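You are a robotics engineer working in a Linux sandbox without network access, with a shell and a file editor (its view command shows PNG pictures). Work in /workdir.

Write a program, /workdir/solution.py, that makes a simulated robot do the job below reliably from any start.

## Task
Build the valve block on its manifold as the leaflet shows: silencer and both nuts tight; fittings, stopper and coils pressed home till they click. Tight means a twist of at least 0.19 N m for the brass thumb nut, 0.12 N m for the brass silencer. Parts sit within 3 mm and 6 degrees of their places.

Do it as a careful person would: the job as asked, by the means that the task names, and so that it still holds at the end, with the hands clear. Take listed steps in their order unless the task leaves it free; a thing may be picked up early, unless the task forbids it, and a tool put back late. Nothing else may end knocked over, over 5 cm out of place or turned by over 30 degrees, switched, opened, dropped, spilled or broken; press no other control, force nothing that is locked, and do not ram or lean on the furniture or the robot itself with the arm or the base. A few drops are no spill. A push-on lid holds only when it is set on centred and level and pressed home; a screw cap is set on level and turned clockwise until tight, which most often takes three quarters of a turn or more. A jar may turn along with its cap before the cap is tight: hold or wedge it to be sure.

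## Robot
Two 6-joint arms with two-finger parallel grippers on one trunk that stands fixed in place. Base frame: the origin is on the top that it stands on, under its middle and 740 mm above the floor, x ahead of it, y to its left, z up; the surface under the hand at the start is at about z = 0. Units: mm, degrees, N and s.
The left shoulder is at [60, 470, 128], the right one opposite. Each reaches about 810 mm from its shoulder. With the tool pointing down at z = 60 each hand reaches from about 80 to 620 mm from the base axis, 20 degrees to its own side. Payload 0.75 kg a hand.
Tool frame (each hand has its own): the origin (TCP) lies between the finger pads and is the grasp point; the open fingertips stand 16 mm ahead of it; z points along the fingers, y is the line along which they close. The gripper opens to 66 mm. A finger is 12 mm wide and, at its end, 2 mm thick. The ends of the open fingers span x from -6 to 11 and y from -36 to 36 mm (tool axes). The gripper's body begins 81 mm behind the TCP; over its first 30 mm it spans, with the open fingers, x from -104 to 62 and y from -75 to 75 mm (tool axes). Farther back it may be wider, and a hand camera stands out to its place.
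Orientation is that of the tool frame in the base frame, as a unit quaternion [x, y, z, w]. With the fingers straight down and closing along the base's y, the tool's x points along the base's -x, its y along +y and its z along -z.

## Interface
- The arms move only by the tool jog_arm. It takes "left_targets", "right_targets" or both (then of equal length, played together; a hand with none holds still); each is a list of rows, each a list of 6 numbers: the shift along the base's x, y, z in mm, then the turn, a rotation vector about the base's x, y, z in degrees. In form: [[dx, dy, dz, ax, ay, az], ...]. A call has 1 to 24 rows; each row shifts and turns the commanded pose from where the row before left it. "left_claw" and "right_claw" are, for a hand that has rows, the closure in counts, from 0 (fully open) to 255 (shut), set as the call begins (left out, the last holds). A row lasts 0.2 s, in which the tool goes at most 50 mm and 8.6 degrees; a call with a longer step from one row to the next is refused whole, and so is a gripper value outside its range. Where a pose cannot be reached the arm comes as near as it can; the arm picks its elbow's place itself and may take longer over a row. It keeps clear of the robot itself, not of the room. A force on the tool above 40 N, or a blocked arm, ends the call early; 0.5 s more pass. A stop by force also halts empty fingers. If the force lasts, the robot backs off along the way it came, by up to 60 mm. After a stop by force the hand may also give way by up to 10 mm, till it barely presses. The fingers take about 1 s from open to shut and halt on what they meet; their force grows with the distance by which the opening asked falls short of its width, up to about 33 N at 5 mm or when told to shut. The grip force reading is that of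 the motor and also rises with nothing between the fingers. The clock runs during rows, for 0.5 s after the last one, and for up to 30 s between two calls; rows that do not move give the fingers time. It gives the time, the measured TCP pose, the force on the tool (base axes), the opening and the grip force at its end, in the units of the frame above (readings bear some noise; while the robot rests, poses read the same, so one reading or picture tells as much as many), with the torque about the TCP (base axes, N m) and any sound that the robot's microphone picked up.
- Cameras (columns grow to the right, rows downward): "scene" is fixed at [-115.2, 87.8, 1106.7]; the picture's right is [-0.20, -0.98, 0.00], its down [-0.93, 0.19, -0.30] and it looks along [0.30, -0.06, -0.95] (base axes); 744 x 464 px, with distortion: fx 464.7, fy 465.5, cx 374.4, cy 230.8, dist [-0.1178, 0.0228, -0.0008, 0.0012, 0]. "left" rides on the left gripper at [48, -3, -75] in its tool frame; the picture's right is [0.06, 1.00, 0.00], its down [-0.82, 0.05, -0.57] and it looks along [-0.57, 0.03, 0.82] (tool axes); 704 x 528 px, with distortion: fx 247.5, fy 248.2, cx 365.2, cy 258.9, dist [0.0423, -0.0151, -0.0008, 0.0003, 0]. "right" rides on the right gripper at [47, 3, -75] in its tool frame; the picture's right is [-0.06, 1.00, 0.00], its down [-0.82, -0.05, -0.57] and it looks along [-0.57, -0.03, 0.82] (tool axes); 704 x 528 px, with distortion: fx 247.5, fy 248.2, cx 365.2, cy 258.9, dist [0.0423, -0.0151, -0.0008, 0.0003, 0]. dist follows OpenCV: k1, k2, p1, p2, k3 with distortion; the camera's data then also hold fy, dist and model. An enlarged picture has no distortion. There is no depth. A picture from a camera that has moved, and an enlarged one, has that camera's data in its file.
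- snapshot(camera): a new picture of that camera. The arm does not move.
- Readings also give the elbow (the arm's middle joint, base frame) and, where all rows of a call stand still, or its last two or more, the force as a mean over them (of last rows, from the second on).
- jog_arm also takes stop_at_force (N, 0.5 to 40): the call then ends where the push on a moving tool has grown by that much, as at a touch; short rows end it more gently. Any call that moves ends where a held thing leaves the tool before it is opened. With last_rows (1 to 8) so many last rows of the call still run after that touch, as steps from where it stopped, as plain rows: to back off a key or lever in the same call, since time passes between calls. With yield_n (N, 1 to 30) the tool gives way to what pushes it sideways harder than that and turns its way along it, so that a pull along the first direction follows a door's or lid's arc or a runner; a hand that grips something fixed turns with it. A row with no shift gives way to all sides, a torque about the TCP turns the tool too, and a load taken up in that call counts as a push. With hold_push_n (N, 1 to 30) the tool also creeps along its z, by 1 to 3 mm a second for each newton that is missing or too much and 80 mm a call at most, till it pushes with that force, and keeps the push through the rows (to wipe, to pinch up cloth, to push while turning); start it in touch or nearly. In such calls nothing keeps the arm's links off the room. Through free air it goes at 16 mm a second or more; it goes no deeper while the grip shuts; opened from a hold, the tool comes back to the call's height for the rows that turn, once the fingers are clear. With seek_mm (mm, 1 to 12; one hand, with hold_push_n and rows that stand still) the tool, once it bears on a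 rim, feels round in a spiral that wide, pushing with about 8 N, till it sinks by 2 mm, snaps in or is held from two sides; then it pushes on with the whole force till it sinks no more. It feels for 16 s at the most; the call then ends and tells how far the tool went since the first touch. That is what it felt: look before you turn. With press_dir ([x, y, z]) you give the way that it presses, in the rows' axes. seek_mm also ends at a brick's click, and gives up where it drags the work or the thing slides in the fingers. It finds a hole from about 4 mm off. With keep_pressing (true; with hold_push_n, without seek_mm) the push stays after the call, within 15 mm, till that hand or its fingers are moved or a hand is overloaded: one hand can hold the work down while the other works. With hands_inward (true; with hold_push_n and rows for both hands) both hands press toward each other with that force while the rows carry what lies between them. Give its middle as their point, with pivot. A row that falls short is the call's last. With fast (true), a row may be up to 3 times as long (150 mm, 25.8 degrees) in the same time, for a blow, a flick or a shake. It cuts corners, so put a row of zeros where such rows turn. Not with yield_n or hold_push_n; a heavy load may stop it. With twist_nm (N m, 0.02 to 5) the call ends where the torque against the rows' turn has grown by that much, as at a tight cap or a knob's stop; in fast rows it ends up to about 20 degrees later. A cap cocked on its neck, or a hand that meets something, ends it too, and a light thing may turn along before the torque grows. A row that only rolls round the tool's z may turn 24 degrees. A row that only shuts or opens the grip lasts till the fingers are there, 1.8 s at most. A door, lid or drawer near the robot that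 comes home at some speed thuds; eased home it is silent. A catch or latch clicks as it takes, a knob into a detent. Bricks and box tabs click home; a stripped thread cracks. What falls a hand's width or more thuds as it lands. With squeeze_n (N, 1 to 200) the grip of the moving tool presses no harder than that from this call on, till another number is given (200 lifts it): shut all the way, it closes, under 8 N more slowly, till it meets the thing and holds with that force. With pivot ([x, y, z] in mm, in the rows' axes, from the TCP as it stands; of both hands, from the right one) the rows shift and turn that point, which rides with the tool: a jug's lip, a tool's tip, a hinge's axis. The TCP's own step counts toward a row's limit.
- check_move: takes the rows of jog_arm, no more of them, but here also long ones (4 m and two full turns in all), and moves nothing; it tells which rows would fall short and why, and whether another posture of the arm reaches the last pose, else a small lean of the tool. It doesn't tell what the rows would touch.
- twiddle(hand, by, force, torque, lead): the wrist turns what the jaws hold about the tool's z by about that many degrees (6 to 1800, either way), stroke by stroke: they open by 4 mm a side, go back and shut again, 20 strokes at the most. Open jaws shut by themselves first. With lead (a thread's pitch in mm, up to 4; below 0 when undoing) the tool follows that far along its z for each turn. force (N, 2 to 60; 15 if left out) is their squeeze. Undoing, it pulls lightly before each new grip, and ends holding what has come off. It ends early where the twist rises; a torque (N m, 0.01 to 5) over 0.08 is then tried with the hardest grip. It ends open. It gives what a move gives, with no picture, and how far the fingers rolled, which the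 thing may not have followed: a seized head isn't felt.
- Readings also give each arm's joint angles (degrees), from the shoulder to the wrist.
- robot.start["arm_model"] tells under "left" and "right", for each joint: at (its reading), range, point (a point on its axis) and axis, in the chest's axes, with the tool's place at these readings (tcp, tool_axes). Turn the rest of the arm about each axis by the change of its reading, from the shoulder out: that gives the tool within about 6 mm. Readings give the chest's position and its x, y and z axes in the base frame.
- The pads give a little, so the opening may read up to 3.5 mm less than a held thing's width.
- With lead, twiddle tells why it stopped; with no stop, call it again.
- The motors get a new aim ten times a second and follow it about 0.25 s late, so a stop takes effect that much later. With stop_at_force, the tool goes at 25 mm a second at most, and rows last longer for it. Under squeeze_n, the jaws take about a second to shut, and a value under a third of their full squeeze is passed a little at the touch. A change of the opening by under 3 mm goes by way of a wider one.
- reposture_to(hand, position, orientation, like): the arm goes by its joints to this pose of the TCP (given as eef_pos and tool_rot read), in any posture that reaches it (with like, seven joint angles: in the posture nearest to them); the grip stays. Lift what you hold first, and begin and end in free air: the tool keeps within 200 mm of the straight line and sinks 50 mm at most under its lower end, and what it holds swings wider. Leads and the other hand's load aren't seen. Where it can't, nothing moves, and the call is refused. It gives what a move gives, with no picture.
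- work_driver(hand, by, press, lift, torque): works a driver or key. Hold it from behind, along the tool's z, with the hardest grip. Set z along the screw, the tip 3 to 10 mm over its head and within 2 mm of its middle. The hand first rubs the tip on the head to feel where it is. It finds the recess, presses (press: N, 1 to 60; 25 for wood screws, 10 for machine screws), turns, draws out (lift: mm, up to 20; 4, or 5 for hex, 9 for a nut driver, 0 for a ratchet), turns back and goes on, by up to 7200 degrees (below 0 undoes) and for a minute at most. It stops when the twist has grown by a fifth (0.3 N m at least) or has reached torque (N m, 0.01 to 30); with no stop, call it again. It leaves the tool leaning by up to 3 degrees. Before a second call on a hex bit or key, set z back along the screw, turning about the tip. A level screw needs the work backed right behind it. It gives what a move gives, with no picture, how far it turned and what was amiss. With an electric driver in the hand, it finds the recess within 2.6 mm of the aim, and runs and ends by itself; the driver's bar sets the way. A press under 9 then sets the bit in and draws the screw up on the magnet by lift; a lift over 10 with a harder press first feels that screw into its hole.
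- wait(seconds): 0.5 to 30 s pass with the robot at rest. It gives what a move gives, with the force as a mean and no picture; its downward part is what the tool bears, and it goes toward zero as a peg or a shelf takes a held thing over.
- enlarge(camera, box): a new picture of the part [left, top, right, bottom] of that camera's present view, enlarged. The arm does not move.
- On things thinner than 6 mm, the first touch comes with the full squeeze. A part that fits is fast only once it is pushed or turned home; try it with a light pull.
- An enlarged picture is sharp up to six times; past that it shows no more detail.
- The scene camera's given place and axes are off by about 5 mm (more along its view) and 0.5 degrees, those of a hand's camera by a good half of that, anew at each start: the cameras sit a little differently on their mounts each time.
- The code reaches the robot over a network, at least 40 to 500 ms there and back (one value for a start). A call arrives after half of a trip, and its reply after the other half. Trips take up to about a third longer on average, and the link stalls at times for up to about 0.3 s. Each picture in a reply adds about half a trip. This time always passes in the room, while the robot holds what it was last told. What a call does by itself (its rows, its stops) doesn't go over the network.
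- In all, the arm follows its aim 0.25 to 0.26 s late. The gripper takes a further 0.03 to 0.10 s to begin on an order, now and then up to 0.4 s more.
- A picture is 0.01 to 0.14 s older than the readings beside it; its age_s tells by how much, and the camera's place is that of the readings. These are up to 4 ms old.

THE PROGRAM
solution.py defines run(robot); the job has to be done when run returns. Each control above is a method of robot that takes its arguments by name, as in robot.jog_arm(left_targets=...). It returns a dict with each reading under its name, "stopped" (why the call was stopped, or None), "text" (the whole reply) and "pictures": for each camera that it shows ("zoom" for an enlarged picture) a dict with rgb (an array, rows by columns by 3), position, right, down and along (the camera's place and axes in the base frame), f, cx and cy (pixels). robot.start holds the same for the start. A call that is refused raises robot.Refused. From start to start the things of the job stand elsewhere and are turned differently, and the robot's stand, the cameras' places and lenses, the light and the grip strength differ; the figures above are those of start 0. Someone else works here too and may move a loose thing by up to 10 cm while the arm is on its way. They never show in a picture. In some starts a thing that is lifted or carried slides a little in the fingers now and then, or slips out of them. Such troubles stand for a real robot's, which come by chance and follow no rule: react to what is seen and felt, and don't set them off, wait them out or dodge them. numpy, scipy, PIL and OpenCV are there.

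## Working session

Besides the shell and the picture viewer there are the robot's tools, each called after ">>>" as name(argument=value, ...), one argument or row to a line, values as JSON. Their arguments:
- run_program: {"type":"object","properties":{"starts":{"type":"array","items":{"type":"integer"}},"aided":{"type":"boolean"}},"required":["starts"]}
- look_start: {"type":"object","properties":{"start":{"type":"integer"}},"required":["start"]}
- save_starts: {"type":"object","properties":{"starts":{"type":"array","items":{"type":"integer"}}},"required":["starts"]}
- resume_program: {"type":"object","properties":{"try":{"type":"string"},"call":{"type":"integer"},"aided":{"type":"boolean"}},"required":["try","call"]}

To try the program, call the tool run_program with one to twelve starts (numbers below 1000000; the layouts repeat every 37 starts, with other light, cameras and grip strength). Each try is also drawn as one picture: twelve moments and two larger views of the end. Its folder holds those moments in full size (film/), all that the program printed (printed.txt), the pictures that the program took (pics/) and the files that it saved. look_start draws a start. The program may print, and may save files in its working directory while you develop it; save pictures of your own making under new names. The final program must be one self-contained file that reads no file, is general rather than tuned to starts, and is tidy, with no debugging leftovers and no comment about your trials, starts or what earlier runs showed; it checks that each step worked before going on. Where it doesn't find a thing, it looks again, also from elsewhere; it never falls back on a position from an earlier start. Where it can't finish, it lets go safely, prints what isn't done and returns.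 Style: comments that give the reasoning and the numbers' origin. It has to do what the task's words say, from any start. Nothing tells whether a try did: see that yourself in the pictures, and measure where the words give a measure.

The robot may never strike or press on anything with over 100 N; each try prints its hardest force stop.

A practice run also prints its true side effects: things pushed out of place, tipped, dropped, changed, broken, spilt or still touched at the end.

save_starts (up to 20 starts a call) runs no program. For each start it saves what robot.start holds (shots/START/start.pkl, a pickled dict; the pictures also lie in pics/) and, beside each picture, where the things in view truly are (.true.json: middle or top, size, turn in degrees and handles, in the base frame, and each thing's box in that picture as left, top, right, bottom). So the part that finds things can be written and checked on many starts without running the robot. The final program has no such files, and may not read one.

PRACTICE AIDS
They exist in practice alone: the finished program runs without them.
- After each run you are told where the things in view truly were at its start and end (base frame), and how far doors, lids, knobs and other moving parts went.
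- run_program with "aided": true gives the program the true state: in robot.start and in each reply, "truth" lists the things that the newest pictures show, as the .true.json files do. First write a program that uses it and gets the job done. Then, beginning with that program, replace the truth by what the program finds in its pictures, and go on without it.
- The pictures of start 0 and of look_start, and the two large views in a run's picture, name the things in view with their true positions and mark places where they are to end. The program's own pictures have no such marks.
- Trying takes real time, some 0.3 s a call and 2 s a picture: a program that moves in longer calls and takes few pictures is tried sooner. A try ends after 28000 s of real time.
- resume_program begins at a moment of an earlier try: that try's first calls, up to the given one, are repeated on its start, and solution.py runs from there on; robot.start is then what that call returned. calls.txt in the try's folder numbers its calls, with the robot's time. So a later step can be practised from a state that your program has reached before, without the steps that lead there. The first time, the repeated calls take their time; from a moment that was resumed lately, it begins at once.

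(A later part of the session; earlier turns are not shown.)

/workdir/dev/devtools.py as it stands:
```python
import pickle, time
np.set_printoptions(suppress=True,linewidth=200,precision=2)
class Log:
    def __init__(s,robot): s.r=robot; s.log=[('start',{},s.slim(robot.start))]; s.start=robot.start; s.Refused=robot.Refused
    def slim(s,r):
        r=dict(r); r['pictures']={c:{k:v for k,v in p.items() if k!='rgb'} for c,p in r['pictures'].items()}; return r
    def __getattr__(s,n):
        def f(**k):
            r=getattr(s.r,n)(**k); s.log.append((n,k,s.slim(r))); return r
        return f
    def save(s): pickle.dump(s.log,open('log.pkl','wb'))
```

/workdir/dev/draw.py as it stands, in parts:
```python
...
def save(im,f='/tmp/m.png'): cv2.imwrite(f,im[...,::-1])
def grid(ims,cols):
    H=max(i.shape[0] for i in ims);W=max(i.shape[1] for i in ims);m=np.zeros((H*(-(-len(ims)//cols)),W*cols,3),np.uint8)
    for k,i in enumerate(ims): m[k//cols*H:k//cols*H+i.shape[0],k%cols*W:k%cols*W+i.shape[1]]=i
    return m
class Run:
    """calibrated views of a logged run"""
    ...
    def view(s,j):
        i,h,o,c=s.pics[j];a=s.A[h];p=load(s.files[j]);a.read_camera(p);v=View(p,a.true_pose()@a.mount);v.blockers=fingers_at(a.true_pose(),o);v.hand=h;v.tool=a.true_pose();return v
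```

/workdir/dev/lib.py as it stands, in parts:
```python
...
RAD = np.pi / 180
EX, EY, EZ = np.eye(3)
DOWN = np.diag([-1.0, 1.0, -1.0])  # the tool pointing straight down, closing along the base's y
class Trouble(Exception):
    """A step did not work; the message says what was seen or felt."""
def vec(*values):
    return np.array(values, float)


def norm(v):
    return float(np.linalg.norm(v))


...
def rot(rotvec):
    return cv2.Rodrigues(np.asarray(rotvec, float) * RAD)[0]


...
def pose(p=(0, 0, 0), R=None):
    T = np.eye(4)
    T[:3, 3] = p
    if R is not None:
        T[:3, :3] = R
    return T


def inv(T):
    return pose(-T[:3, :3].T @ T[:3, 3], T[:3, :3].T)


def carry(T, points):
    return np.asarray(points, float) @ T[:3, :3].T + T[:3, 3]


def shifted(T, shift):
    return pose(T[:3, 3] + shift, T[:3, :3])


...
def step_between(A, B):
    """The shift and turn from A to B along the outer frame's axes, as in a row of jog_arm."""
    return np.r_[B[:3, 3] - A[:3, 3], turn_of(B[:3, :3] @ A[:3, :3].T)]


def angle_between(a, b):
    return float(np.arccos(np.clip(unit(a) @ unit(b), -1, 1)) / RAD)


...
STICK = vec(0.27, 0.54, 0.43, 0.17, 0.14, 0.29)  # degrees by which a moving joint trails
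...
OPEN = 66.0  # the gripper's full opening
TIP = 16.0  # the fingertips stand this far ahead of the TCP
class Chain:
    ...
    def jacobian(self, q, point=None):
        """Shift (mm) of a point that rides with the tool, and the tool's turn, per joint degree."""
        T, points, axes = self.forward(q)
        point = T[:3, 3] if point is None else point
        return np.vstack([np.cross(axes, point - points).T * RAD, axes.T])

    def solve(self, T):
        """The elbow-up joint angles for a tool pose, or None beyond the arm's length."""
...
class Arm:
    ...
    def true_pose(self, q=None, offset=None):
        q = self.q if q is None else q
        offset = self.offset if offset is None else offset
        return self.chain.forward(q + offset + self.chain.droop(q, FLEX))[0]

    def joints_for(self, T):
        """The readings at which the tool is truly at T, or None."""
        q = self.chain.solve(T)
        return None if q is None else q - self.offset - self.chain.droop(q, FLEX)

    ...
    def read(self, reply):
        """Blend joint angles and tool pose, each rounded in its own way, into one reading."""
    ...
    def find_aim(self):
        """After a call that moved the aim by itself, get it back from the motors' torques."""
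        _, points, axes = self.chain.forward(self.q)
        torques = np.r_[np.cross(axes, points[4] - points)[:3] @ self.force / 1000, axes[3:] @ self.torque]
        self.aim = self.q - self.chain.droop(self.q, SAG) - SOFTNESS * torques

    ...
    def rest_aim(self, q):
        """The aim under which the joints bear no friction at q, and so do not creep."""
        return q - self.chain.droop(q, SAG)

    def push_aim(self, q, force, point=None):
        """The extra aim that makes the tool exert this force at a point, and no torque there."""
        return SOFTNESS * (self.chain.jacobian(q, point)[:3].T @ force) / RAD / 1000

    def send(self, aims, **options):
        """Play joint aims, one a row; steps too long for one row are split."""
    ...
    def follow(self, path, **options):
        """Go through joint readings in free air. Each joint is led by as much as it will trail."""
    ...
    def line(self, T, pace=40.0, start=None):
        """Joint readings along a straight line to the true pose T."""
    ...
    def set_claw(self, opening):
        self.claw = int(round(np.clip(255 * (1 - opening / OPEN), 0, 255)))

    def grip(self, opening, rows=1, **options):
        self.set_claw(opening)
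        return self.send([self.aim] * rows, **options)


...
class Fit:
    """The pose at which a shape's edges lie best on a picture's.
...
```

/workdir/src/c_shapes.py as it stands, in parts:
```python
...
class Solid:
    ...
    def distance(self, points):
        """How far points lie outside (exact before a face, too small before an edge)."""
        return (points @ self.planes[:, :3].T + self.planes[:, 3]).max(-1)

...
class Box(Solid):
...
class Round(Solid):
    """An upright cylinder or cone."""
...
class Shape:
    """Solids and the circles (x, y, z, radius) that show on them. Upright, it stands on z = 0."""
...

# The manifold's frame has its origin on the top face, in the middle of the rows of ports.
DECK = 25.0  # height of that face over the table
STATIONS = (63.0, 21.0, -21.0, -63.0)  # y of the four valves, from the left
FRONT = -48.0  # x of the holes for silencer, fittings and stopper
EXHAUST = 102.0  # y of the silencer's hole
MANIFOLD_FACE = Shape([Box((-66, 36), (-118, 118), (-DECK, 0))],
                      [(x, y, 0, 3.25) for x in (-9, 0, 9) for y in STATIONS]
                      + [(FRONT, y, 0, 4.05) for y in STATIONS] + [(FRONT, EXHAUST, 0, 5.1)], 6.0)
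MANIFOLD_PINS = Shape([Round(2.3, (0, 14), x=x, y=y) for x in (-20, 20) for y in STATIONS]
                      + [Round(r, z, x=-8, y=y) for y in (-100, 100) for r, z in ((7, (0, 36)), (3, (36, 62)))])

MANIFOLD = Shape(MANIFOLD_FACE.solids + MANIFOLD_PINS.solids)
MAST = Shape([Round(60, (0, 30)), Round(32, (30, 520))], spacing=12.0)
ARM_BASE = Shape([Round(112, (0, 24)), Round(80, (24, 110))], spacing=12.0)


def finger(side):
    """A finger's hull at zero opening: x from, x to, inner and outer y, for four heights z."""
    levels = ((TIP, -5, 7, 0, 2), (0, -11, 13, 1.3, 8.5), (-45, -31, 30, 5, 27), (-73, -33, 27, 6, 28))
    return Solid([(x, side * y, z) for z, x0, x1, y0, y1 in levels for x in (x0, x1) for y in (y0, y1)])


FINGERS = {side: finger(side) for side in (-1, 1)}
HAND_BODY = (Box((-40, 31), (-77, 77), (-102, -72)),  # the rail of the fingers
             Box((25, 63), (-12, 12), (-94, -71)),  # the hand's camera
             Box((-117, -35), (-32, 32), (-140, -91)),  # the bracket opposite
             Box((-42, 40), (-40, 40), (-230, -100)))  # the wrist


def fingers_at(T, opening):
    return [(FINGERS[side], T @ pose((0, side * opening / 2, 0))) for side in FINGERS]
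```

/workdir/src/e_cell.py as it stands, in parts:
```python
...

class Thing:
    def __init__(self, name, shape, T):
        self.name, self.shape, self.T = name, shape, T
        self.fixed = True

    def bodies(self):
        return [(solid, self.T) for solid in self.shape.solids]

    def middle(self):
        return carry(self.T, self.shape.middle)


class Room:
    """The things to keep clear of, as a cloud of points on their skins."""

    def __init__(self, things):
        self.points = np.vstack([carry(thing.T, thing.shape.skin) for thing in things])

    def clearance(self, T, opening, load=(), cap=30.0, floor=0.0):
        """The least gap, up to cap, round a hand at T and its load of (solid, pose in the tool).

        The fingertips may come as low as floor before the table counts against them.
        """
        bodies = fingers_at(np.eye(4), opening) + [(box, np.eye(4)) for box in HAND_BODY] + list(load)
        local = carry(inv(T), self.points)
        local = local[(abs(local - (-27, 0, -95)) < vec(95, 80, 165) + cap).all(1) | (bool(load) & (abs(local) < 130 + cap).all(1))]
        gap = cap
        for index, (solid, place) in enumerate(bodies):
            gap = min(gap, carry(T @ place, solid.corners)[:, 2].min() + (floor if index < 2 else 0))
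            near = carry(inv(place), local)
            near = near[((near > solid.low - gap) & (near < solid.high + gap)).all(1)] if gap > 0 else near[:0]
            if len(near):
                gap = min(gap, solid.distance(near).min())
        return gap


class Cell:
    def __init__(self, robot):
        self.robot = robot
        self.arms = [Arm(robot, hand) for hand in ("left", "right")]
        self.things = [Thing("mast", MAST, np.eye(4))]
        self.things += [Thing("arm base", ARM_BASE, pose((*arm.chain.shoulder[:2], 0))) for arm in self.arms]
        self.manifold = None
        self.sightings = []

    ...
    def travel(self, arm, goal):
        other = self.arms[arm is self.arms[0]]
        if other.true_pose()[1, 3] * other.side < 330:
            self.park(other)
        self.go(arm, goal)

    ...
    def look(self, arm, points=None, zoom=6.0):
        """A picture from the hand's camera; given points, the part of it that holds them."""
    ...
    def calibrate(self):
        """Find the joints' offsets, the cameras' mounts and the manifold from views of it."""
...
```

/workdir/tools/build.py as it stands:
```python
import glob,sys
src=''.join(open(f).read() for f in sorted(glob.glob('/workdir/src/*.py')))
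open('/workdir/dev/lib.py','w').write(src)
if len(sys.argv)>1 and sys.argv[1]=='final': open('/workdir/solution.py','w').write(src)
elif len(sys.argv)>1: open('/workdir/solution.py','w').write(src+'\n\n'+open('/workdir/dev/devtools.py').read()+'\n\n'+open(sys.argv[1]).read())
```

```bash
cd /workdir && python3 - <<'E'
s=open('src/c_shapes.py').read()
a=s.index("# The manifold's frame");b=s.index("def finger(side)")
s=s[:a]+'''# The manifold's frame has its origin on the top face, in the middle of the rows of ports.
DECK = 25.0  # height of that face over the table
STATIONS = (63.0, 21.0, -21.0, -63.0)  # y of the four valves, from the left
FRONT = -48.0  # x of the holes for silencer, fittings and stopper
EXHAUST = 102.0  # y of the silencer's hole
POSTS = ((-10.0, 100.0), (-10.0, -100.0))
STEM = 16.0  # x of a valve's stem
MANIFOLD_FACE = Shape([Box((-66, 36), (-118, 118), (-DECK, 0))],
                      [(x, y, 0, 3.25) for x in (-9, 0, 9) for y in STATIONS]
                      + [(FRONT, y, 0, 4.05) for y in STATIONS] + [(FRONT, EXHAUST, 0, 5.1)], 6.0)
MANIFOLD_PINS = Shape([Round(2.5, (0, 15), x=x, y=y) for x in (-20, 20) for y in STATIONS]
                      + [Round(r, z, x=x, y=y) for x, y in POSTS for r, z in ((7, (0, 36)), (2.9, (36, 59.5)))], spacing=3.0)
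MANIFOLD_TABS = [Box((-27, -3), y, (-DECK, 8 - DECK)) for y in ((118, 138), (-138, -118))]
MANIFOLD = Shape(MANIFOLD_FACE.solids + MANIFOLD_PINS.solids + MANIFOLD_TABS, MANIFOLD_FACE.circles, 3.0)
MANIFOLD_MARKS = Shape(MANIFOLD_FACE.solids + MANIFOLD_PINS.solids, MANIFOLD_FACE.circles)
MAST = Shape([Round(58, (0, 95)), Round(32, (95, 520))], spacing=10.0)
ARM_BASE = Shape([Round(112, (0, 24)), Round(92, (24, 150))], spacing=10.0)


class Kind:
    """A kind of part.

    grips lists how fingers can take it: the heading of the closing axis, the width across that,
    the spots that the pads may lie on, and the lowest height for the fingertips.
    turns are the turns about its upright axis that leave it the same.
    """

    def __init__(self, name, shape, grips, turns):
        self.name, self.shape, self.grips, self.turns = name, shape, grips, turns
        self.round = len(turns) > 2


def valve(name, colour):
    solids = [Box((-28, 28), (-11, 11), (0, 10), "steel"), Box((-28, 28), (-11, 11), (10, 28), colour)]
    stem = [Round(4.5, (28, 45), "steel", x=STEM), Round(4.5, (45, 46), "steel", 3.5, STEM)] * (colour != "white")
    grips = [(0, 22, [(x, 0, 21) for x in (0, -12, 12)], 12), (90, 56, [(0, 0, 21)], 12)]
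    return Kind(name, Shape(solids + stem), grips, (0,) if stem else (0, 180))


def turned_part(name, solids, circles, width, height, lowest):
    return Kind(name, Shape(solids, circles, 3.0), [(0, width, [(0, 0, height)], lowest)], range(0, 360, 15))


SILENCER = turned_part("silencer", [Round(4.9, (0, 8), "brass"), Round(11.8, (8, 22), "brass"),
                                    Round(10, (22, 42), "bronze", 8), Round(8, (42, 44), "bronze", 6)], (), 23.6, 18, 11)
FITTING = turned_part("fitting", [Round(3.9, (0, 10), "steel"), Round(7.5, (10, 16), "steel"), Round(7.5, (16, 32), "blue")],
                      [(0, 0, 32, 2.9)], 15, 25, 17.5)
STOPPER = turned_part("stopper", [Round(3.9, (0, 10), "red"), Round(8, (10, 26.5), "red"), Round(8, (26.5, 28), "red", 6.5)],
                      (), 16, 20, 12.5)
NUT = turned_part("thumb nut", [Round(7, (0, 6), "brass"), Round(13, (6, 18), "brass")], [(0, 0, 18, 3.3)], 26, 13, 7)
COIL = turned_part("coil", [Round(11, (0, 24), "black"), Round(4, (24, 25), "red")], (), 22, 16, 8)
SEAL = Kind("seal", Shape([Box((-28, 28), (-11, 11), (0, 8), "orange")], [(x, 0, 8, 3.1) for x in (-20, -9, 0, 9, 20)]),
            [(0, 22, [(x, 0, 5.5) for x in (0, -10, 10, -18, 18)], 1.5), (90, 56, [(0, 0, 5.5)], 1.5)], (0, 180))
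STRAP = Kind("strap", Shape([Box((-9, 9), (-114, 114), (0, 10), "black")], [(0, y, 10, 3.4) for y in (-100, 100)]),
             [(90, 18, [(0, y, 7) for y in (0, -20, 20, -42, 42)], 2)], (0, 180))
VALVES = [valve(colour + " valve", colour) for colour in ("blue", "green", "yellow")] + [valve("blanking block", "white")]


'''+s[b:]
s=s.replace('''HAND_BODY = (Box((-40, 31), (-77, 77), (-102, -72)),  # the rail of the fingers
             Box((25, 63), (-12, 12), (-94, -71)),  # the hand's camera
             Box((-117, -35), (-32, 32), (-140, -91)),  # the bracket opposite
             Box((-42, 40), (-40, 40), (-230, -100)))  # the wrist''','''# The rest of the hand, with 5 mm to spare all round.
HAND_BODY = (Box((-45, 36), (-82, 82), (-107, -67)),  # the rail of the fingers
             Box((25, 68), (-17, 17), (-99, -66)),  # the hand's camera
             Box((-122, -35), (-37, 37), (-145, -86)),  # the bracket opposite
             Box((-47, 45), (-45, 45), (-235, -100)))  # the wrist''')
open('src/c_shapes.py','w').write(s)
s=open('src/e_cell.py').read()
a=s.index("class Thing:");b=s.index("class Cell:")
s=s[:a]+'''class Thing:
    def __init__(self, name, shape, T):
        self.name, self.shape, self.T = name, shape, T

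    def bodies(self):
        return [(solid, self.T) for solid in self.shape.solids]

    def middle(self):
        return carry(self.T, self.shape.middle)


class Part(Thing):
    """A loose part, until it has a seat."""

    def __init__(self, kind, T):
        super().__init__(kind.name, kind.shape, T)
        self.kind, self.seat = kind, None


class Room:
    """The things to keep clear of, as a cloud of points on their skins."""

    def __init__(self, things):
        self.clouds = [carry(thing.T, thing.shape.skin) for thing in things]
        self.middles = np.array([thing.middle() for thing in things])
        self.radii = np.array([thing.shape.radius for thing in things])

    def clearance(self, T, opening, load=(), cap=30.0, floor=0.0):
        """The least gap, up to cap, round a hand at T and its load of (solid, pose in the tool).

        The table counts against the fingertips as if it lay lower by floor.
        """
        bodies = fingers_at(np.eye(4), opening) + [(box, np.eye(4)) for box in HAND_BODY] + list(load)
        lowest = [carry(T @ place, solid.corners)[:, 2].min() for solid, place in bodies]
        gap = min(cap, min(lowest[:2]) + floor, *lowest[2:])
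        for (solid, place), height in zip(bodies, lowest):
            if gap <= -3:
                break
            at = T @ place
            near = np.linalg.norm(self.middles - carry(at, solid.middle), axis=1) < self.radii + solid.radius + gap
            if near.any():
                points = carry(inv(at), np.vstack([self.clouds[i] for i in np.flatnonzero(near)]))
                points = points[(abs(points - (solid.low + solid.high) / 2) < (solid.high - solid.low) / 2 + gap).all(1)]
                gap = min(gap, solid.distance(points).min(initial=gap))
        return gap


'''+s[b:]
s=s.replace("for (solid, place), height in zip(bodies, lowest):","for solid, place in bodies:")
open('src/e_cell.py','w').write(s)
E
cat > src/f_plan.py <<'E'


# ----------------------------------------------------------------------------------------------
# Choosing a hand and a grasp
# ----------------------------------------------------------------------------------------------

class Grasp:
    """The tool's pose G in a part's frame, leaning by lean about the closing axis."""

    def __init__(self, G, width, lean, cost):
        self.G, self.width, self.lean, self.cost = G, width, lean, cost


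def grasps_of(kind, leans=range(-55, 60, 5)):
    found = []
    for closing, width, spots, lowest in kind.grips:
        for spot, lean, flip in itertools.product(spots, leans, (0,) if len(kind.turns) > 1 else (0, 180)):
            R = rot(EZ * closing) @ rot(EY * lean) @ rot(EZ * flip) @ DOWN
            # The tips go up to 7 mm past the spot; their corners, 6 mm aside, stay above lowest.
            room = (spot[2] - lowest - 6 * abs(np.sin(lean * RAD))) / max(np.cos(lean * RAD), 0.3)
            deepest = float(np.clip(room, 1.0, 7.0))
            for past in {deepest, min(deepest, 3.0)}:
                cost = 0.12 * norm(spot[:2]) + 0.6 * (deepest - past) + 3 * (width > 50)
                found.append(Grasp(pose(spot - R[:, 2] * (TIP - past), R), width, lean, cost))
    return found


def stances(kind, T):
    """The poses that are the same as T, for a part that looks alike when turned."""
    return [T @ pose(R=rot(EZ * turn)) for turn in kind.turns]


class Hold:
    """One way for an arm to have a grasp on a part at the pose T."""

    def __init__(self, arm, grasp, T, cost):
        self.arm, self.grasp, self.T, self.cost = arm, grasp, T, cost
        self.tool, self.opening = T @ grasp.G, grasp.width


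def best_hold(arm, grasp, poses, room, rise, slacks):
    """The best of the poses for this grasp, or None.

    The hand must also reach a place so much higher, and have room to open by one of the slacks.
    """
    options = []
    for T in poses:
        tool = T @ grasp.G
        lean = angle_between(tool[:3, 2], -EZ)
        if lean > 58 or abs(tool[2, 1]) > 0.13 or norm(tool[:3, 3] - arm.chain.shoulder) > 790:
            continue
        low, high = arm.joints_for(tool), arm.joints_for(shifted(tool, EZ * rise))
        margin = min(arm.margin(low), arm.margin(high))
        if margin > 3:
            # With the camera on the high side it looks straight down and hardly sees what is below a part.
            cost = lean * (0.3 if tool[2, 0] > 0 else 0.15) + (lean / 25) ** 2 + 25 / margin + abs(low[5]) / 90
            options.append(Hold(arm, grasp, T, cost))
    best = None
    for hold in sorted(options, key=lambda option: option.cost):
        if best and hold.cost >= best.cost:
            break
        openings = [min(grasp.width + 2 * slack, OPEN) for slack in slacks]
        gaps = [room.clearance(hold.tool, opening, cap=7.0, floor=6.0) for opening in openings]
        tight = [max(0, 7 - gap) ** 2 / 2.5 + 1.5 * k if gap > 1.5 else np.inf for k, gap in enumerate(gaps)]
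        hold.cost, hold.opening, hold.gap = hold.cost + min(tight), openings[np.argmin(tight)], gaps[np.argmin(tight)]
        if hold.cost < (best.cost if best else np.inf):
            best = hold
    return best
E
cat > dev/x5.py <<'E'
def run(robot):
    robot=Log(robot)
    try: body(robot)
    finally: robot.save()
NAMES={'orange seal plate':(SEAL,90),'blue valve':(VALVES[0],90),'green valve':(VALVES[1],90),'yellow valve':(VALVES[2],90),'white blanking block':(VALVES[3],90),'clamping strap':(STRAP,90),'black coil':(COIL,0),'brass thumb nut':(NUT,0),'blue air fitting':(FITTING,0)}
def extra(r): return [l for l in r['text'].split('\n') if not l.startswith(('left_','right_','chest','time','left joints','right joints'))]
def body(robot):
    c=Cell(robot);truth=robot.start['truth']
    c.things.append(Thing('board',Shape([Box((545,700),(-160,300),(0,300))],spacing=15),np.eye(4)))
    c.calibrate();L,R=c.arms;M=c.manifold.T
    pickle.dump(dict(s=[(a.hand,)+tuple(r) for a,*r in c.sightings],M=c.manifold.T,arms={a.hand:(a.offset,a.mount) for a in c.arms}),open('cal.pkl','wb'))
    P=[Part(NAMES[t['name']][0],pose((*t['centre'][:2],0),rot(EZ*(t['yaw']+90)))) for t in truth]+[Part(SILENCER,pose((408,-263,0)))]
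    c.things+=P+[Thing('rack',Shape([Box((260,298),(-292,-100),(0,15))]),np.eye(4))]
    for part,seat,entry,press in ((P[14],(FRONT,-21,-10),10,30),(P[16],(FRONT,EXHAUST,-8),8,0),(P[3],(0,21,0),16,5),(P[5],(0,21,8),8,5),(P[13],(-10,100,46),14,0),(P[10],(STEM,21,36),18,30),(P[0],(0,63,0),16,5)):
        try: do(c,part,M@pose(seat),entry,press)
        except Trouble as e: print('TROUBLE',e)
        robot.save()
def around(p,r): return p+np.array(list(itertools.product((-r,r),(-r,r),(-r/3,r/3))))
def do(c,part,S,entry,press):
    robot=c.robot;room=c.room([part]);t=time.process_time();best=None
    for a in c.arms:
        for g in grasps_of(part.kind):
            if best and g.cost+abs(g.lean)*.3>best[0]: continue
            h1=best_hold(a,g,stances(part.kind,part.T),room,45,(8,5))
            h2=h1 and best_hold(a,g,stances(part.kind,S),room,entry+25,(3,))
            if h2 and (not best or g.cost+h1.cost+h2.cost<best[0]): best=(g.cost+h1.cost+h2.cost,h1,h2)
    if not best: raise Trouble('no plan '+part.name)
    _,h1,h2=best;a=h1.arm;g=h1.grasp
    print('==',part.name,a.hand,'cost %.1f lean %d w %d gaps %.1f %.1f cpu %.1f'%(best[0],g.lean,g.width,h1.gap,h2.gap,time.process_time()-t),g.G[:3,3],'call',len(robot.log))
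    a.set_claw(66);c.travel(a,a.joints_for(shifted(h1.tool,EZ*45)))
    v=c.look(a,around(part.middle(),45));F=Fit(v,part.shape,h1.T,(2,2,1.5,.4,.4,.01 if part.kind.round else 2));print('fit',F.count,round(F.support,2),F.change)
    part.T=F.T;tool=F.T@g.G;a.set_claw(h1.opening)
    a.follow(a.line(shifted(tool,EZ*8),15));a.follow(a.line(tool,4));print('at',step_between(tool,a.true_pose()))
    a.grip(0,1);print('grip',a.opening,a.reply[a.hand+'_grip_force'],a.reply['time'])
    a.held,a.hold=part,inv(a.true_pose())@part.T
    a.follow(a.line(shifted(a.true_pose(),EZ*40),15))
    c.travel(a,a.joints_for(shifted(h2.T@inv(a.hold),EZ*(entry+25))))
    v=c.look(a,np.vstack([around(S[:3,3]+EZ*entry,40),carry(a.true_pose()@a.hold,part.shape.corners)]));tl=a.true_pose()
    F=Fit(v,part.shape,tl@a.hold,(1.5,1.5,1.5,1,3,1.5),pivot=inv(a.hold)@pose((0,0,10)));print('in hand',F.count,round(F.support,2),F.change,a.opening,inv(tl)[:3]@np.r_[carry(F.T,part.shape.middle),1])
    a.hold=inv(tl)@F.T;M=c.manifold.T
    bl=[(s,F.T) for s in part.shape.solids]+[b for p in c.things if getattr(p,'seat',None) is not None for b in p.bodies()]
    Fm=Fit(v,MANIFOLD_MARKS,M,(1.5,1.5,1.5,.3,.3,.3),bl,pose((inv(M)@S)[:3,3]));print('manifold',Fm.count,round(Fm.support,2),Fm.change)
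    goal=Fm.T@inv(M)@h2.T;tip=a.hold[:3,3]
    a.follow(a.line(shifted(goal@inv(a.hold),EZ*(entry+3.5)),8))
    def state(): return step_between(goal,a.true_pose()@a.hold)
    print('hover',state())
    for k in range(4):
        here=carry(a.true_pose(),tip);J=a.chain.jacobian(a.q+a.offset,here);miss=(goal[:3,3]+EZ*entry-here);miss=(miss-J[:3,1]*miss[2]/J[2,1])[:2]
        if norm(miss)<.4: break
        st=np.zeros(6);st[3:]=np.linalg.solve(np.vstack([J[:2,3:],J[5,3:]]),np.r_[miss,-state()[5]*(not part.kind.round)]);w=a.q+st
        s=np.where(st>=0,1,-1)*vec(0,0,0,.25,.2,.3);a.send([a.rest_aim(w)+s*m*(-1)**i for i,m in enumerate(np.linspace(1.8,.5,8))]+[a.rest_aim(w)]);print(' trim',state())
    d=(state()[2]-entry+7)/-J[2,1];e=vec(0,1,0,0,0,0);base=a.rest_aim(a.q)+e*STICK
    a.send([base+e*d*f for f in (0,.2,.4,.6,.8,1,1)]);print('drop',state(),'entry',entry,a.force,extra(a.reply))
    if state()[2]>entry-3:
        Jw=np.linalg.inv(J[:2,3:5]);base=a.aim
        a.send([base+np.r_[0,0,0,Jw@(vec(np.cos(i*.9),np.sin(i*.9))*(1.5+i*.14)),0] for i in range(22)]+[base,base]);print('wiggle',state(),a.force,extra(a.reply))
    c.look(a,around(S[:3,3]+EZ*entry,35))
    if state()[2]<entry-3 and part.kind not in (NUT,):
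        T=a.true_pose();a.follow(a.line(shifted(T,-EZ*state()[2]),3));print('down',state(),a.force,extra(a.reply))
    q0=a.q
    for f in range(5,max(press,5)+1,5):
        a.send([a.rest_aim(a.q)+a.push_aim(a.q,-EZ*f,carry(a.true_pose(),tip))+vec(0,.5,.4,0,0,0)]*2);print(' press',f,state(),a.force,a.opening,extra(a.reply))
        if 'click' in a.reply['text']: break
    a.send([a.rest_aim(a.q)+a.push_aim(a.q,-EZ*3,carry(a.true_pose(),tip)),a.rest_aim(a.q)]);print('relax',state(),a.force)
    if part.kind is NUT:
        for k in range(3):
            t0=a.reply['time'];a.read(robot.twiddle(hand=a.hand,by=(60,360,1080)[k],lead=1.0,torque=0.25));a.find_aim();print('twiddle',a.reply['time']-t0,state(),a.q,a.opening,extra(a.reply))
    a.grip(g.width+6,2);part.T=a.true_pose()@a.hold;part.seat=S;a.held=None
    a.follow(a.line(shifted(a.true_pose(),EZ*45),12));a.grip(66,1)
    v=c.look(a,around(S[:3,3]+EZ*entry,40));F=Fit(v,part.shape,goal,(1.5,1.5,4,1,1,1));print('seated',F.count,round(F.support,2),F.change,'t',a.reply['time']);part.T=F.T
E
python3 tools/build.py dev/x5.py
```

```text
(no output)
```

>>> run_program(
  starts=[0],
  aided=true,
)

```text
start 0: the program ran to its end; ended at 334 s after 190 calls; force stops 6, the hardest at 50 N; side effects: none; picture: runs/012_start0/film.png
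truly, at the start (base frame, mm): orange seal plate middle [342.0, 321.0, 4.0], turned -27.0 degrees; orange seal plate middle [527.0, 399.0, 4.0], turned -33.0 degrees; orange seal plate middle [172.0, 171.0, 4.0], turned 77.0 degrees; orange seal plate middle [246.0, 300.0, 4.0], turned -36.0 degrees; blue valve middle [124.0, 231.0, 23.0], turned 111.0 degrees; green valve middle [265.0, 405.0, 23.0], turned -155.0 degrees; yellow valve middle [424.0, 358.0, 23.0], turned 132.0 degrees; white blanking block middle [329.0, 397.0, 14.0], turned -141.0 degrees; clamping strap middle [466.0, 98.0, 5.0], turned 66.0 degrees; black coil middle [190.0, -341.0, 13.0], turned 45.0 degrees; black coil middle [477.0, -221.0, 13.0], turned -146.0 degrees; black coil middle [369.0, -125.0, 13.0], turned -56.0 degrees; brass thumb nut middle [386.0, -319.0, 9.0], turned -30.0 degrees; brass thumb nut middle [236.0, 92.0, 9.0], turned -50.0 degrees; blue air fitting middle [363.0, -221.0, 16.0], turned -173.0 degrees; blue air fitting middle [452.0, -160.0, 16.0], turned -175.0 degrees
truly, at the end (base frame, mm): orange seal plate middle [365.0, 129.0, 30.0], turned 90.0 degrees; orange seal plate middle [527.0, 399.0, 4.0], turned -33.0 degrees; orange seal plate middle [172.0, 171.0, 4.0], turned 77.0 degrees; orange seal plate middle [361.0, 101.0, 30.0], turned 90.0 degrees; blue valve middle [124.0, 231.0, 23.0], turned 111.0 degrees; green valve middle [361.0, 101.0, 57.0], turned -89.0 degrees; yellow valve middle [424.0, 358.0, 23.0], turned 132.0 degrees; white blanking block middle [329.0, 397.0, 14.0], turned -141.0 degrees; clamping strap middle [466.0, 98.0, 5.0], turned 66.0 degrees; black coil middle [190.0, -341.0, 13.0], turned 45.0 degrees; black coil middle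 [377.0, 101.0, 75.0], turned 180.0 degrees; black coil middle [369.0, -125.0, 13.0], turned -56.0 degrees; brass thumb nut middle [386.0, -319.0, 9.0], turned -30.0 degrees; brass thumb nut middle [488.0, 200.0, 13.0], turned -34.0 degrees; blue air fitting middle [311.0, 33.0, 34.0], turned 168.0 degrees; blue air fitting middle [452.0, -160.0, 16.0], turned -175.0 degrees
75 [ 0.89 -0.23  0.44  0.01 -0.04  0.06]
hover [ 0.14 -1.72 13.72 -0.88  0.39 -0.26]
 trim [-0.41 -0.21 13.98 -0.42  0.54 -0.3 ]
drop [-0.03  0.13 13.97 -0.31  0.46 -0.3 ] entry 18 [-0.5  0.1  1.1] ['stops so far: 3, the hardest at 44 N']
down [ 1.59  1.53  7.27  0.31 -0.04 -0.33] [4.3 7.6 4.1] ['stops so far: 3, the hardest at 44 N']
 press 5 [ 0.24 -1.61 -0.45 -0.52  0.61 -0.64] [ 3.7  6.9 10.1] 20.9 ['heard: snap', 'stops so far: 3, the hardest at 44 N']
 press 10 [ 0.23 -1.93 -0.63 -0.49  0.83 -0.8 ] [ 4.   7.  20.5] 20.9 ['stops so far: 3, the hardest at 44 N']
 press 15 [-1.03 -4.33 -6.95 -0.93  1.86 -1.25] [ 2.1  2.6 25.2] 20.9 ['stops so far: 3, the hardest at 44 N']
 press 20 [-1.41 -4.59 -7.02 -0.61  2.64 -1.83] [1.2 2.  2.7] 20.9 ['heard: pop', 'stops so far: 4, the hardest at 44 N', 'stopped in row 2 (right hand): the force on the tool passed its limit at 40 N (the readings are from after the stop); the commanded pose is now the measured one']
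 press 25 [-1.93 -4.65 -7.09 -0.1   3.41 -2.33] [2.4 5.  1.8] 20.9 ['stops so far: 5, the hardest at 44 N', 'stopped in row 4 (right hand): the force on the tool passed its limit at 43 N (the readings are from after the stop); the commanded pose is now the measured one']
 press 30 [-2.77 -6.45 -7.36  0.24  4.82 -3.34] [1.2 1.  3.1] 20.7 ['stops so far: 6, the hardest at 50 N', 'stopped in row 5 (right hand): the force on the tool passed its limit at 50 N (the readings are from after the stop); the commanded pose is now the measured one']
relax [-3.03 -8.26 -6.07 -0.2   5.06 -3.4 ] [-3.2 -3.7 -3.9]
seated 165 0.75 [ 0.74  0.38 -0.57 -0.18  1.04  0.  ] t 296.5
== seal left cost 15.8 lean 0 w 56 gaps 4.6 2.5 cpu 0.6 [ 0.   0.  18.5] call 170
fit 280 1.0 [-0.08  0.78 -0.43  0.12  0.01 -0.49]
at [-0.22  0.29 -0.44  0.04 -0.01  0.11]
grip 55.3 33.0 311.4
in hand 461 0.92 [ 0.15  0.51 -0.13 -0.18 -0.41  0.05] 55.3 [-0.29  0.28 14.04]
manifold 86 0.73 [ 0.17  0.36  0.82 -0.05  0.12  0.12]
hover [ 0.42  0.32 19.76 -0.07 -0.05 -0.02]
 trim [ 0.75 -0.73 19.79 -0.36 -0.08 -0.05]
drop [ 1.51 -1.21 16.26 -0.11  0.05 -0.04] entry 16 [-3.2  3.6  9.7] ['stops so far: 6, the hardest at 50 N']
wiggle [ 4.52 -4.25 16.37 -0.65 -0.33 -0.16] [ 0.9 -0.5  9.1] ['stops so far: 6, the hardest at 50 N']
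 press 5 [ 4.47 -4.18 16.13 -0.67 -0.22 -0.08] [-2.4  3.1 13.1] 55.3 ['stops so far: 6, the hardest at 50 N']
relax [ 4.42 -4.18 16.15 -0.68 -0.1  -0.1 ] [-4.   3.4 -0.6]
seated 371 0.18 [ 0.03 -1.53 -1.79  0.31  0.3  -0.34] t 334.2
```

```bash
cd /workdir; cut -c1-260 runs/012_start0/printed.txt
```

```text
== fitting right cost 4.3 lean -5 w 15 gaps 7.0 7.0 cpu 0.4 [-0.78  0.   33.97] call 35
fit 145 0.91 [-0.99  0.6   0.08 -0.22 -0.08  0.  ]
at [ 0.48  0.34 -0.09  0.24 -0.01  0.05]
grip 13.2 33.4 77.6
in hand 149 0.79 [ 0.28 -1.22 -0.34 -0.05 -0.09 -0.01] 13.2 [ 1.76 -0.61 17.62]
manifold 216 0.78 [ 1.06  0.3   1.04  0.05 -0.52 -0.06]
hover [ 0.3   0.68 15.55  0.14  0.13 -0.06]
drop [-0.57  1.05  8.92 -0.09  0.52 -0.08] entry 10 [-1.8 -4.7  5.5] []
wiggle [ 0.61  1.6   8.71 -0.1   0.32 -0.08] [-0.5  0.3  6.4] []
 press 5 [ 0.65  1.67  8.61 -0.03  0.41 -0.14] [ -5.  -10.6  11.4] 13.2 []
 press 10 [ 0.27  0.99  6.77 -0.05  0.7  -0.23] [ 5.   9.6 25.4] 13.2 []
 press 15 [ 0.16  0.72  6.64 -0.03  1.06 -0.37] [-3.8 -9.4 30.5] 13.1 []
 press 20 [-0.14  0.03  7.23 -0.07  1.43 -0.54] [ -5.1 -11.3  -1.1] 13.1 ['stops so far: 1, the hardest at 40 N', 'stopped in row 2 (right hand): the force on the tool passed its limit at 40 N (the readings are from after the stop); the commanded pose is now t
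 press 25 [-0.12 -0.37  7.12  0.1   1.96 -0.75] [-4.4 -9.4 -1.2] 13.1 ['stops so far: 2, the hardest at 44 N', 'stopped in row 4 (right hand): the force on the tool passed its limit at 44 N (the readings are from after the stop); the commanded pose is now the 
 press 30 [-0.18 -1.06  6.84  0.22  2.37 -1.05] [-3.7 -7.4  0.3] 13.1 ['stops so far: 3, the hardest at 44 N', 'stopped in row 4 (right hand): the force on the tool passed its limit at 42 N (the readings are from after the stop); the commanded pose is now the 
relax [ 0.02 -0.67  6.87  0.43  2.41 -1.09] [1.1 2.  0. ]
seated 177 0.14 [-0.25 -2.91 -1.33 -0.14 -0.18 -0.  ] t 104.4
== silencer right cost 25.8 lean -35 w 23 gaps 7.0 2.9 cpu 0.5 [-7.46  0.   28.65] call 58
fit 309 0.73 [-2.19  1.75  1.03  0.04  0.21 -0.  ]
at [-0.72  0.55  0.39  0.17  0.14  0.33]
grip 22.6 32.6 113.8
in hand 228 0.8 [ 1.61  1.17 -0.47  1.09  0.22 -1.71] 22.6 [-0.38 -0.39  9.33]
manifold 233 0.75 [ 1.89  0.07 -0.3  -0.04 -0.14  0.01]
hover [ 1.97  0.35 13.3   0.1  -0.32  0.06]
 trim [ 0.21  0.32  9.75  0.23  0.3  -0.21]
drop [ 0.62 -0.52  3.25 -0.19  0.41 -0.2 ] entry 8 [-0.2  0.3  3.9] ['stops so far: 3, the hardest at 44 N']
down [ 0.54 -0.41  3.28 -0.1   0.42 -0.15] [ -4.6 -11.3   0.3] ['stops so far: 3, the hardest at 44 N']
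 press 5 [ 0.57 -0.43  3.3   0.14  0.32 -0.17] [-1.9 -1.7  9.5] 22.6 ['stops so far: 3, the hardest at 44 N']
relax [ 0.65 -0.38  3.27  0.15  0.23 -0.16] [0.2 1.9 1.2]
seated 333 0.8 [0.13 0.29 3.85 0.2  0.05 0.  ] t 135.7
== seal left cost 11.6 lean 0 w 22 gaps 7.0 2.5 cpu 0.7 [ 0.   0.  18.5] call 78
fit 235 0.99 [-0.58  0.51 -0.47 -0.   -0.16 -0.43]
at [-0.39 -0.59 -0.55 -0.09  0.16 -0.03]
grip 20.9 32.9 153.7
in hand 359 0.97 [ 0.17  0.33 -0.17  0.32  0.14 -0.15] 20.9 [ 0.76  0.27 13.77]
manifold 113 0.7 [-0.14  0.52  1.35 -0.01  0.03  0.05]
hover [ 0.04  0.5  20.27  0.16 -0.06 -0.11]
 trim [ 0.84 -0.89 20.16 -0.14 -0.29  0.09]
 trim [ 0.73 -0.74 20.25 -0.15 -0.24  0.11]
drop [0.16 0.5  9.83 0.73 0.35 0.05] entry 16 [-1.5  1.4  1.9] ['stops so far: 3, the hardest at 44 N']
down [0.36 0.68 0.66 0.81 0.32 0.02] [-2.2  2.9  0.6] ['stops so far: 3, the hardest at 44 N']
 press 5 [ 0.31  0.38 -1.08  0.83  0.26 -0.07] [ 1.4 -1.  12.7] 20.9 ['stops so far: 3, the hardest at 44 N']
relax [ 0.44  0.08 -1.09  0.77  0.19 -0.09] [ 2.2 -2.2  0.9]
seated 348 0.91 [ 0.68 -0.63 -1.27 -0.32 -0.33 -0.07] t 178.2
== green valve left cost 2.5 lean 0 w 22 gaps 7.0 7.0 cpu 0.1 [ 0.  0. 30.] call 101
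fit 288 0.79 [ 1.11  0.22 -0.52 -0.05  0.14  0.1 ]
at [ 0.96 -1.09 -0.14 -0.19  0.22  0.08]
grip 21.3 33.3 186.7
in hand 415 0.76 [ 0.32  0.69  0.11  0.59  1.63 -0.32] 21.3 [1.56 0.3  6.93]
manifold 144 0.8 [-0.32  0.23  1.15  0.14  0.01  0.09]
hover [ 2.15 -0.52 11.74 -0.06 -0.31 -0.17]
 trim [ 0.64 -0.38 11.85 -0.02  0.06  0.13]
drop [-0.3   0.83  0.68  0.93  0.72  0.06] entry 8 [-2.   2.3  1.1] ['stops so far: 3, the hardest at 44 N']
down [ 0.12  0.78 -0.35  0.88  0.57  0.03] [ 2.2 -2.4 -0.3] ['stops so far: 3, the hardest at 44 N']
 press 5 [ 0.73  0.84 -1.74  0.75  0.44  0.05] [-3.   1.9 11. ] 21.3 ['stops so far: 3, the hardest at 44 N']
relax [ 0.85  0.52 -1.65  0.78  0.47  0.04] [ 3.1 -4.1  2.4]
seated 468 0.78 [ 0.96  0.15 -1.72 -0.34  0.67  0.1 ] t 205.7
== thumb nut left cost 1.1 lean 0 w 26 gaps 7.0 7.0 cpu 0.3 [ 0.  0. 23.] call 120
fit 125 0.94 [ 0.49  0.54 -0.46  0.18  0.   -0.  ]
at [ 0.64  0.35  0.36  0.02  0.1  -0.  ]
grip 24.5 32.8 214.5
in hand 126 0.9 [0.39 1.54 0.42 0.18 0.26 0.03] 24.5 [ 1.13  0.26 14.57]
manifold 265 0.72 [-0.78  0.54  0.74 -0.4  -0.41  0.11]
hover [ 2.44  0.34 18.09  0.01 -0.09  0.03]
 trim [ 0.37 -0.73 18.3  -0.25  0.48 -0.04]
 trim [ 0.23  0.23 18.31 -0.04  0.54 -0.08]
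 trim [-0.23 -0.12 18.39 -0.15  0.66 -0.22]
 trim [ 0.33 -0.87 18.22 -0.32  0.54 -0.16]
drop [ 0.67 -1.04 14.11  0.05  0.94 -0.14] entry 14 [-6.5  5.5  9.9] ['stops so far: 3, the hardest at 44 N']
wiggle [ 2.88 -3.34 13.66 -0.3   0.67 -0.23] [-3.4  1.7  6.8] ['stops so far: 3, the hardest at 44 N']
 press 5 [ 2.88 -3.34 13.66 -0.3   0.67 -0.23] [-0.8  0.5 12.9] 24.5 ['stops so far: 3, the hardest at 44 N']
relax [ 2.7  -3.07 13.79 -0.23  0.74 -0.23] [ 0.9 -1.2 -0.2]
twiddle 6.099999999999994 [  4.48  -4.51  13.78   0.04  -0.37 -60.09] [-44.83 -65.19  84.21  -0.3   69.68  64.06] 38.8 ['stops so far: 3, the hardest at 44 N', 'fingers rolled: 60.0', 'strokes: 1']
twiddle 3.5999999999999943 [  4.99  -4.21  13.46   0.18  -0.48 -60.13] [-44.83 -65.19  84.28  -0.14  69.55  64.04] 0.0 ['stops so far: 3, the hardest at 44 N', 'fingers rolled: 0.0', 'strokes: 0', 'stopped: the jaws are shut, and hold nothing']
twiddle 2.0 [  4.87  -4.09  13.35   0.18  -0.48 -60.13] [-44.83 -65.21  84.33  -0.14  69.52  64.04] 0.0 ['stops so far: 3, the hardest at 44 N', 'fingers rolled: 0.0', 'strokes: 0', 'stopped: the jaws are shut, and hold nothing']
seated 163 0.23 [-1.38  0.32 -0.2   0.33 -0.09 -0.  ] t 255.9
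== coil right cost 13.7 lean -25 w 22 gaps 7.0 6.8 cpu 0.4 [-4.21  0.   25.04] call 145
fit 190 0.73 [-0.83  1.38  0.51 -0.05  0.51 -0.  ]
at [ 0.58 -0.53  0.48 -0.01 -0.11 -0.13]
grip 21.1 33.3 270.2
in hand 148 0.61 [ 0.93 -1.2  -0.82 -0.28  4.36  0.31] 21.2 [ 2.4  -0.59 12.89]
manifold 276 0.75 [ 0.89 -0.23  0.44  0.01 -0.04  0.06]
hover [ 0.14 -1.72 13.72 -0.88  0.39 -0.26]
 trim [-0.41 -0.21 13.98 -0.42  0.54 -0.3 ]
drop [-0.03  0.13 13.97 -0.31  0.46 -0.3 ] entry 18 [-0.5  0.1  1.1] ['stops so far: 3, the hardest at 44 N']
down [ 1.59  1.53  7.27  0.31 -0.04 -0.33] [4.3 7.6 4.1] ['stops so far: 3, the hardest at 44 N']
 press 5 [ 0.24 -1.61 -0.45 -0.52  0.61 -0.64] [ 3.7  6.9 10.1] 20.9 ['heard: snap', 'stops so far: 3, the hardest at 44 N']
 press 10 [ 0.23 -1.93 -0.63 -0.49  0.83 -0.8 ] [ 4.   7.  20.5] 20.9 ['stops so far: 3, the hardest at 44 N']
 press 15 [-1.03 -4.33 -6.95 -0.93  1.86 -1.25] [ 2.1  2.6 25.2] 20.9 ['stops so far: 3, the hardest at 44 N']
 press 20 [-1.41 -4.59 -7.02 -0.61  2.64 -1.83] [1.2 2.  2.7] 20.9 ['heard: pop', 'stops so far: 4, the hardest at 44 N', 'stopped in row 2 (right hand): the force on the tool passed its limit at 40 N (the readings are from after the stop); the commanded pose 
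 press 25 [-1.93 -4.65 -7.09 -0.1   3.41 -2.33] [2.4 5.  1.8] 20.9 ['stops so far: 5, the hardest at 44 N', 'stopped in row 4 (right hand): the force on the tool passed its limit at 43 N (the readings are from after the stop); the commanded pose is now the mea
 press 30 [-2.77 -6.45 -7.36  0.24  4.82 -3.34] [1.2 1.  3.1] 20.7 ['stops so far: 6, the hardest at 50 N', 'stopped in row 5 (right hand): the force on the tool passed its limit at 50 N (the readings are from after the stop); the commanded pose is now the mea
relax [-3.03 -8.26 -6.07 -0.2   5.06 -3.4 ] [-3.2 -3.7 -3.9]
seated 165 0.75 [ 0.74  0.38 -0.57 -0.18  1.04  0.  ] t 296.5
== seal left cost 15.8 lean 0 w 56 gaps 4.6 2.5 cpu 0.6 [ 0.   0.  18.5] call 170
fit 280 1.0 [-0.08  0.78 -0.43  0.12  0.01 -0.49]
at [-0.22  0.29 -0.44  0.04 -0.01  0.11]
grip 55.3 33.0 311.4
in hand 461 0.92 [ 0.15  0.51 -0.13 -0.18 -0.41  0.05] 55.3 [-0.29  0.28 14.04]
manifold 86 0.73 [ 0.17  0.36  0.82 -0.05  0.12  0.12]
hover [ 0.42  0.32 19.76 -0.07 -0.05 -0.02]
 trim [ 0.75 -0.73 19.79 -0.36 -0.08 -0.05]
drop [ 1.51 -1.21 16.26 -0.11  0.05 -0.04] entry 16 [-3.2  3.6  9.7] ['stops so far: 6, the hardest at 50 N']
wiggle [ 4.52 -4.25 16.37 -0.65 -0.33 -0.16] [ 0.9 -0.5  9.1] ['stops so far: 6, the hardest at 50 N']
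 press 5 [ 4.47 -4.18 16.13 -0.67 -0.22 -0.08] [-2.4  3.1 13.1] 55.3 ['stops so far: 6, the hardest at 50 N']
relax [ 4.42 -4.18 16.15 -0.68 -0.1  -0.1 ] [-4.   3.4 -0.6]
seated 371 0.18 [ 0.03 -1.53 -1.79  0.31  0.3  -0.34] t 334.2
```

```bash
cd /workdir/dev; cat > e17.py <<'E'
from draw import *
import sys
R=Run(sys.argv[1]);ims=[];a,b=int(sys.argv[2]),int(sys.argv[3]);sc=float(sys.argv[4]) if len(sys.argv)>4 else .66
for j in range(a,min(b,len(R.pics))):
    im=R.view(j).rgb.copy();cv2.putText(im,'%d c%d'%(j,R.pics[j][0]),(5,40),0,1.2,(255,0,0),3)
    ims.append(cv2.resize(im,None,fx=sc,fy=sc,interpolation=cv2.INTER_AREA))
save(grid(ims,int(1900/704/sc)))
E
python3 e17.py 012_start0 16 44 0.56
```

```text
(no output)
```

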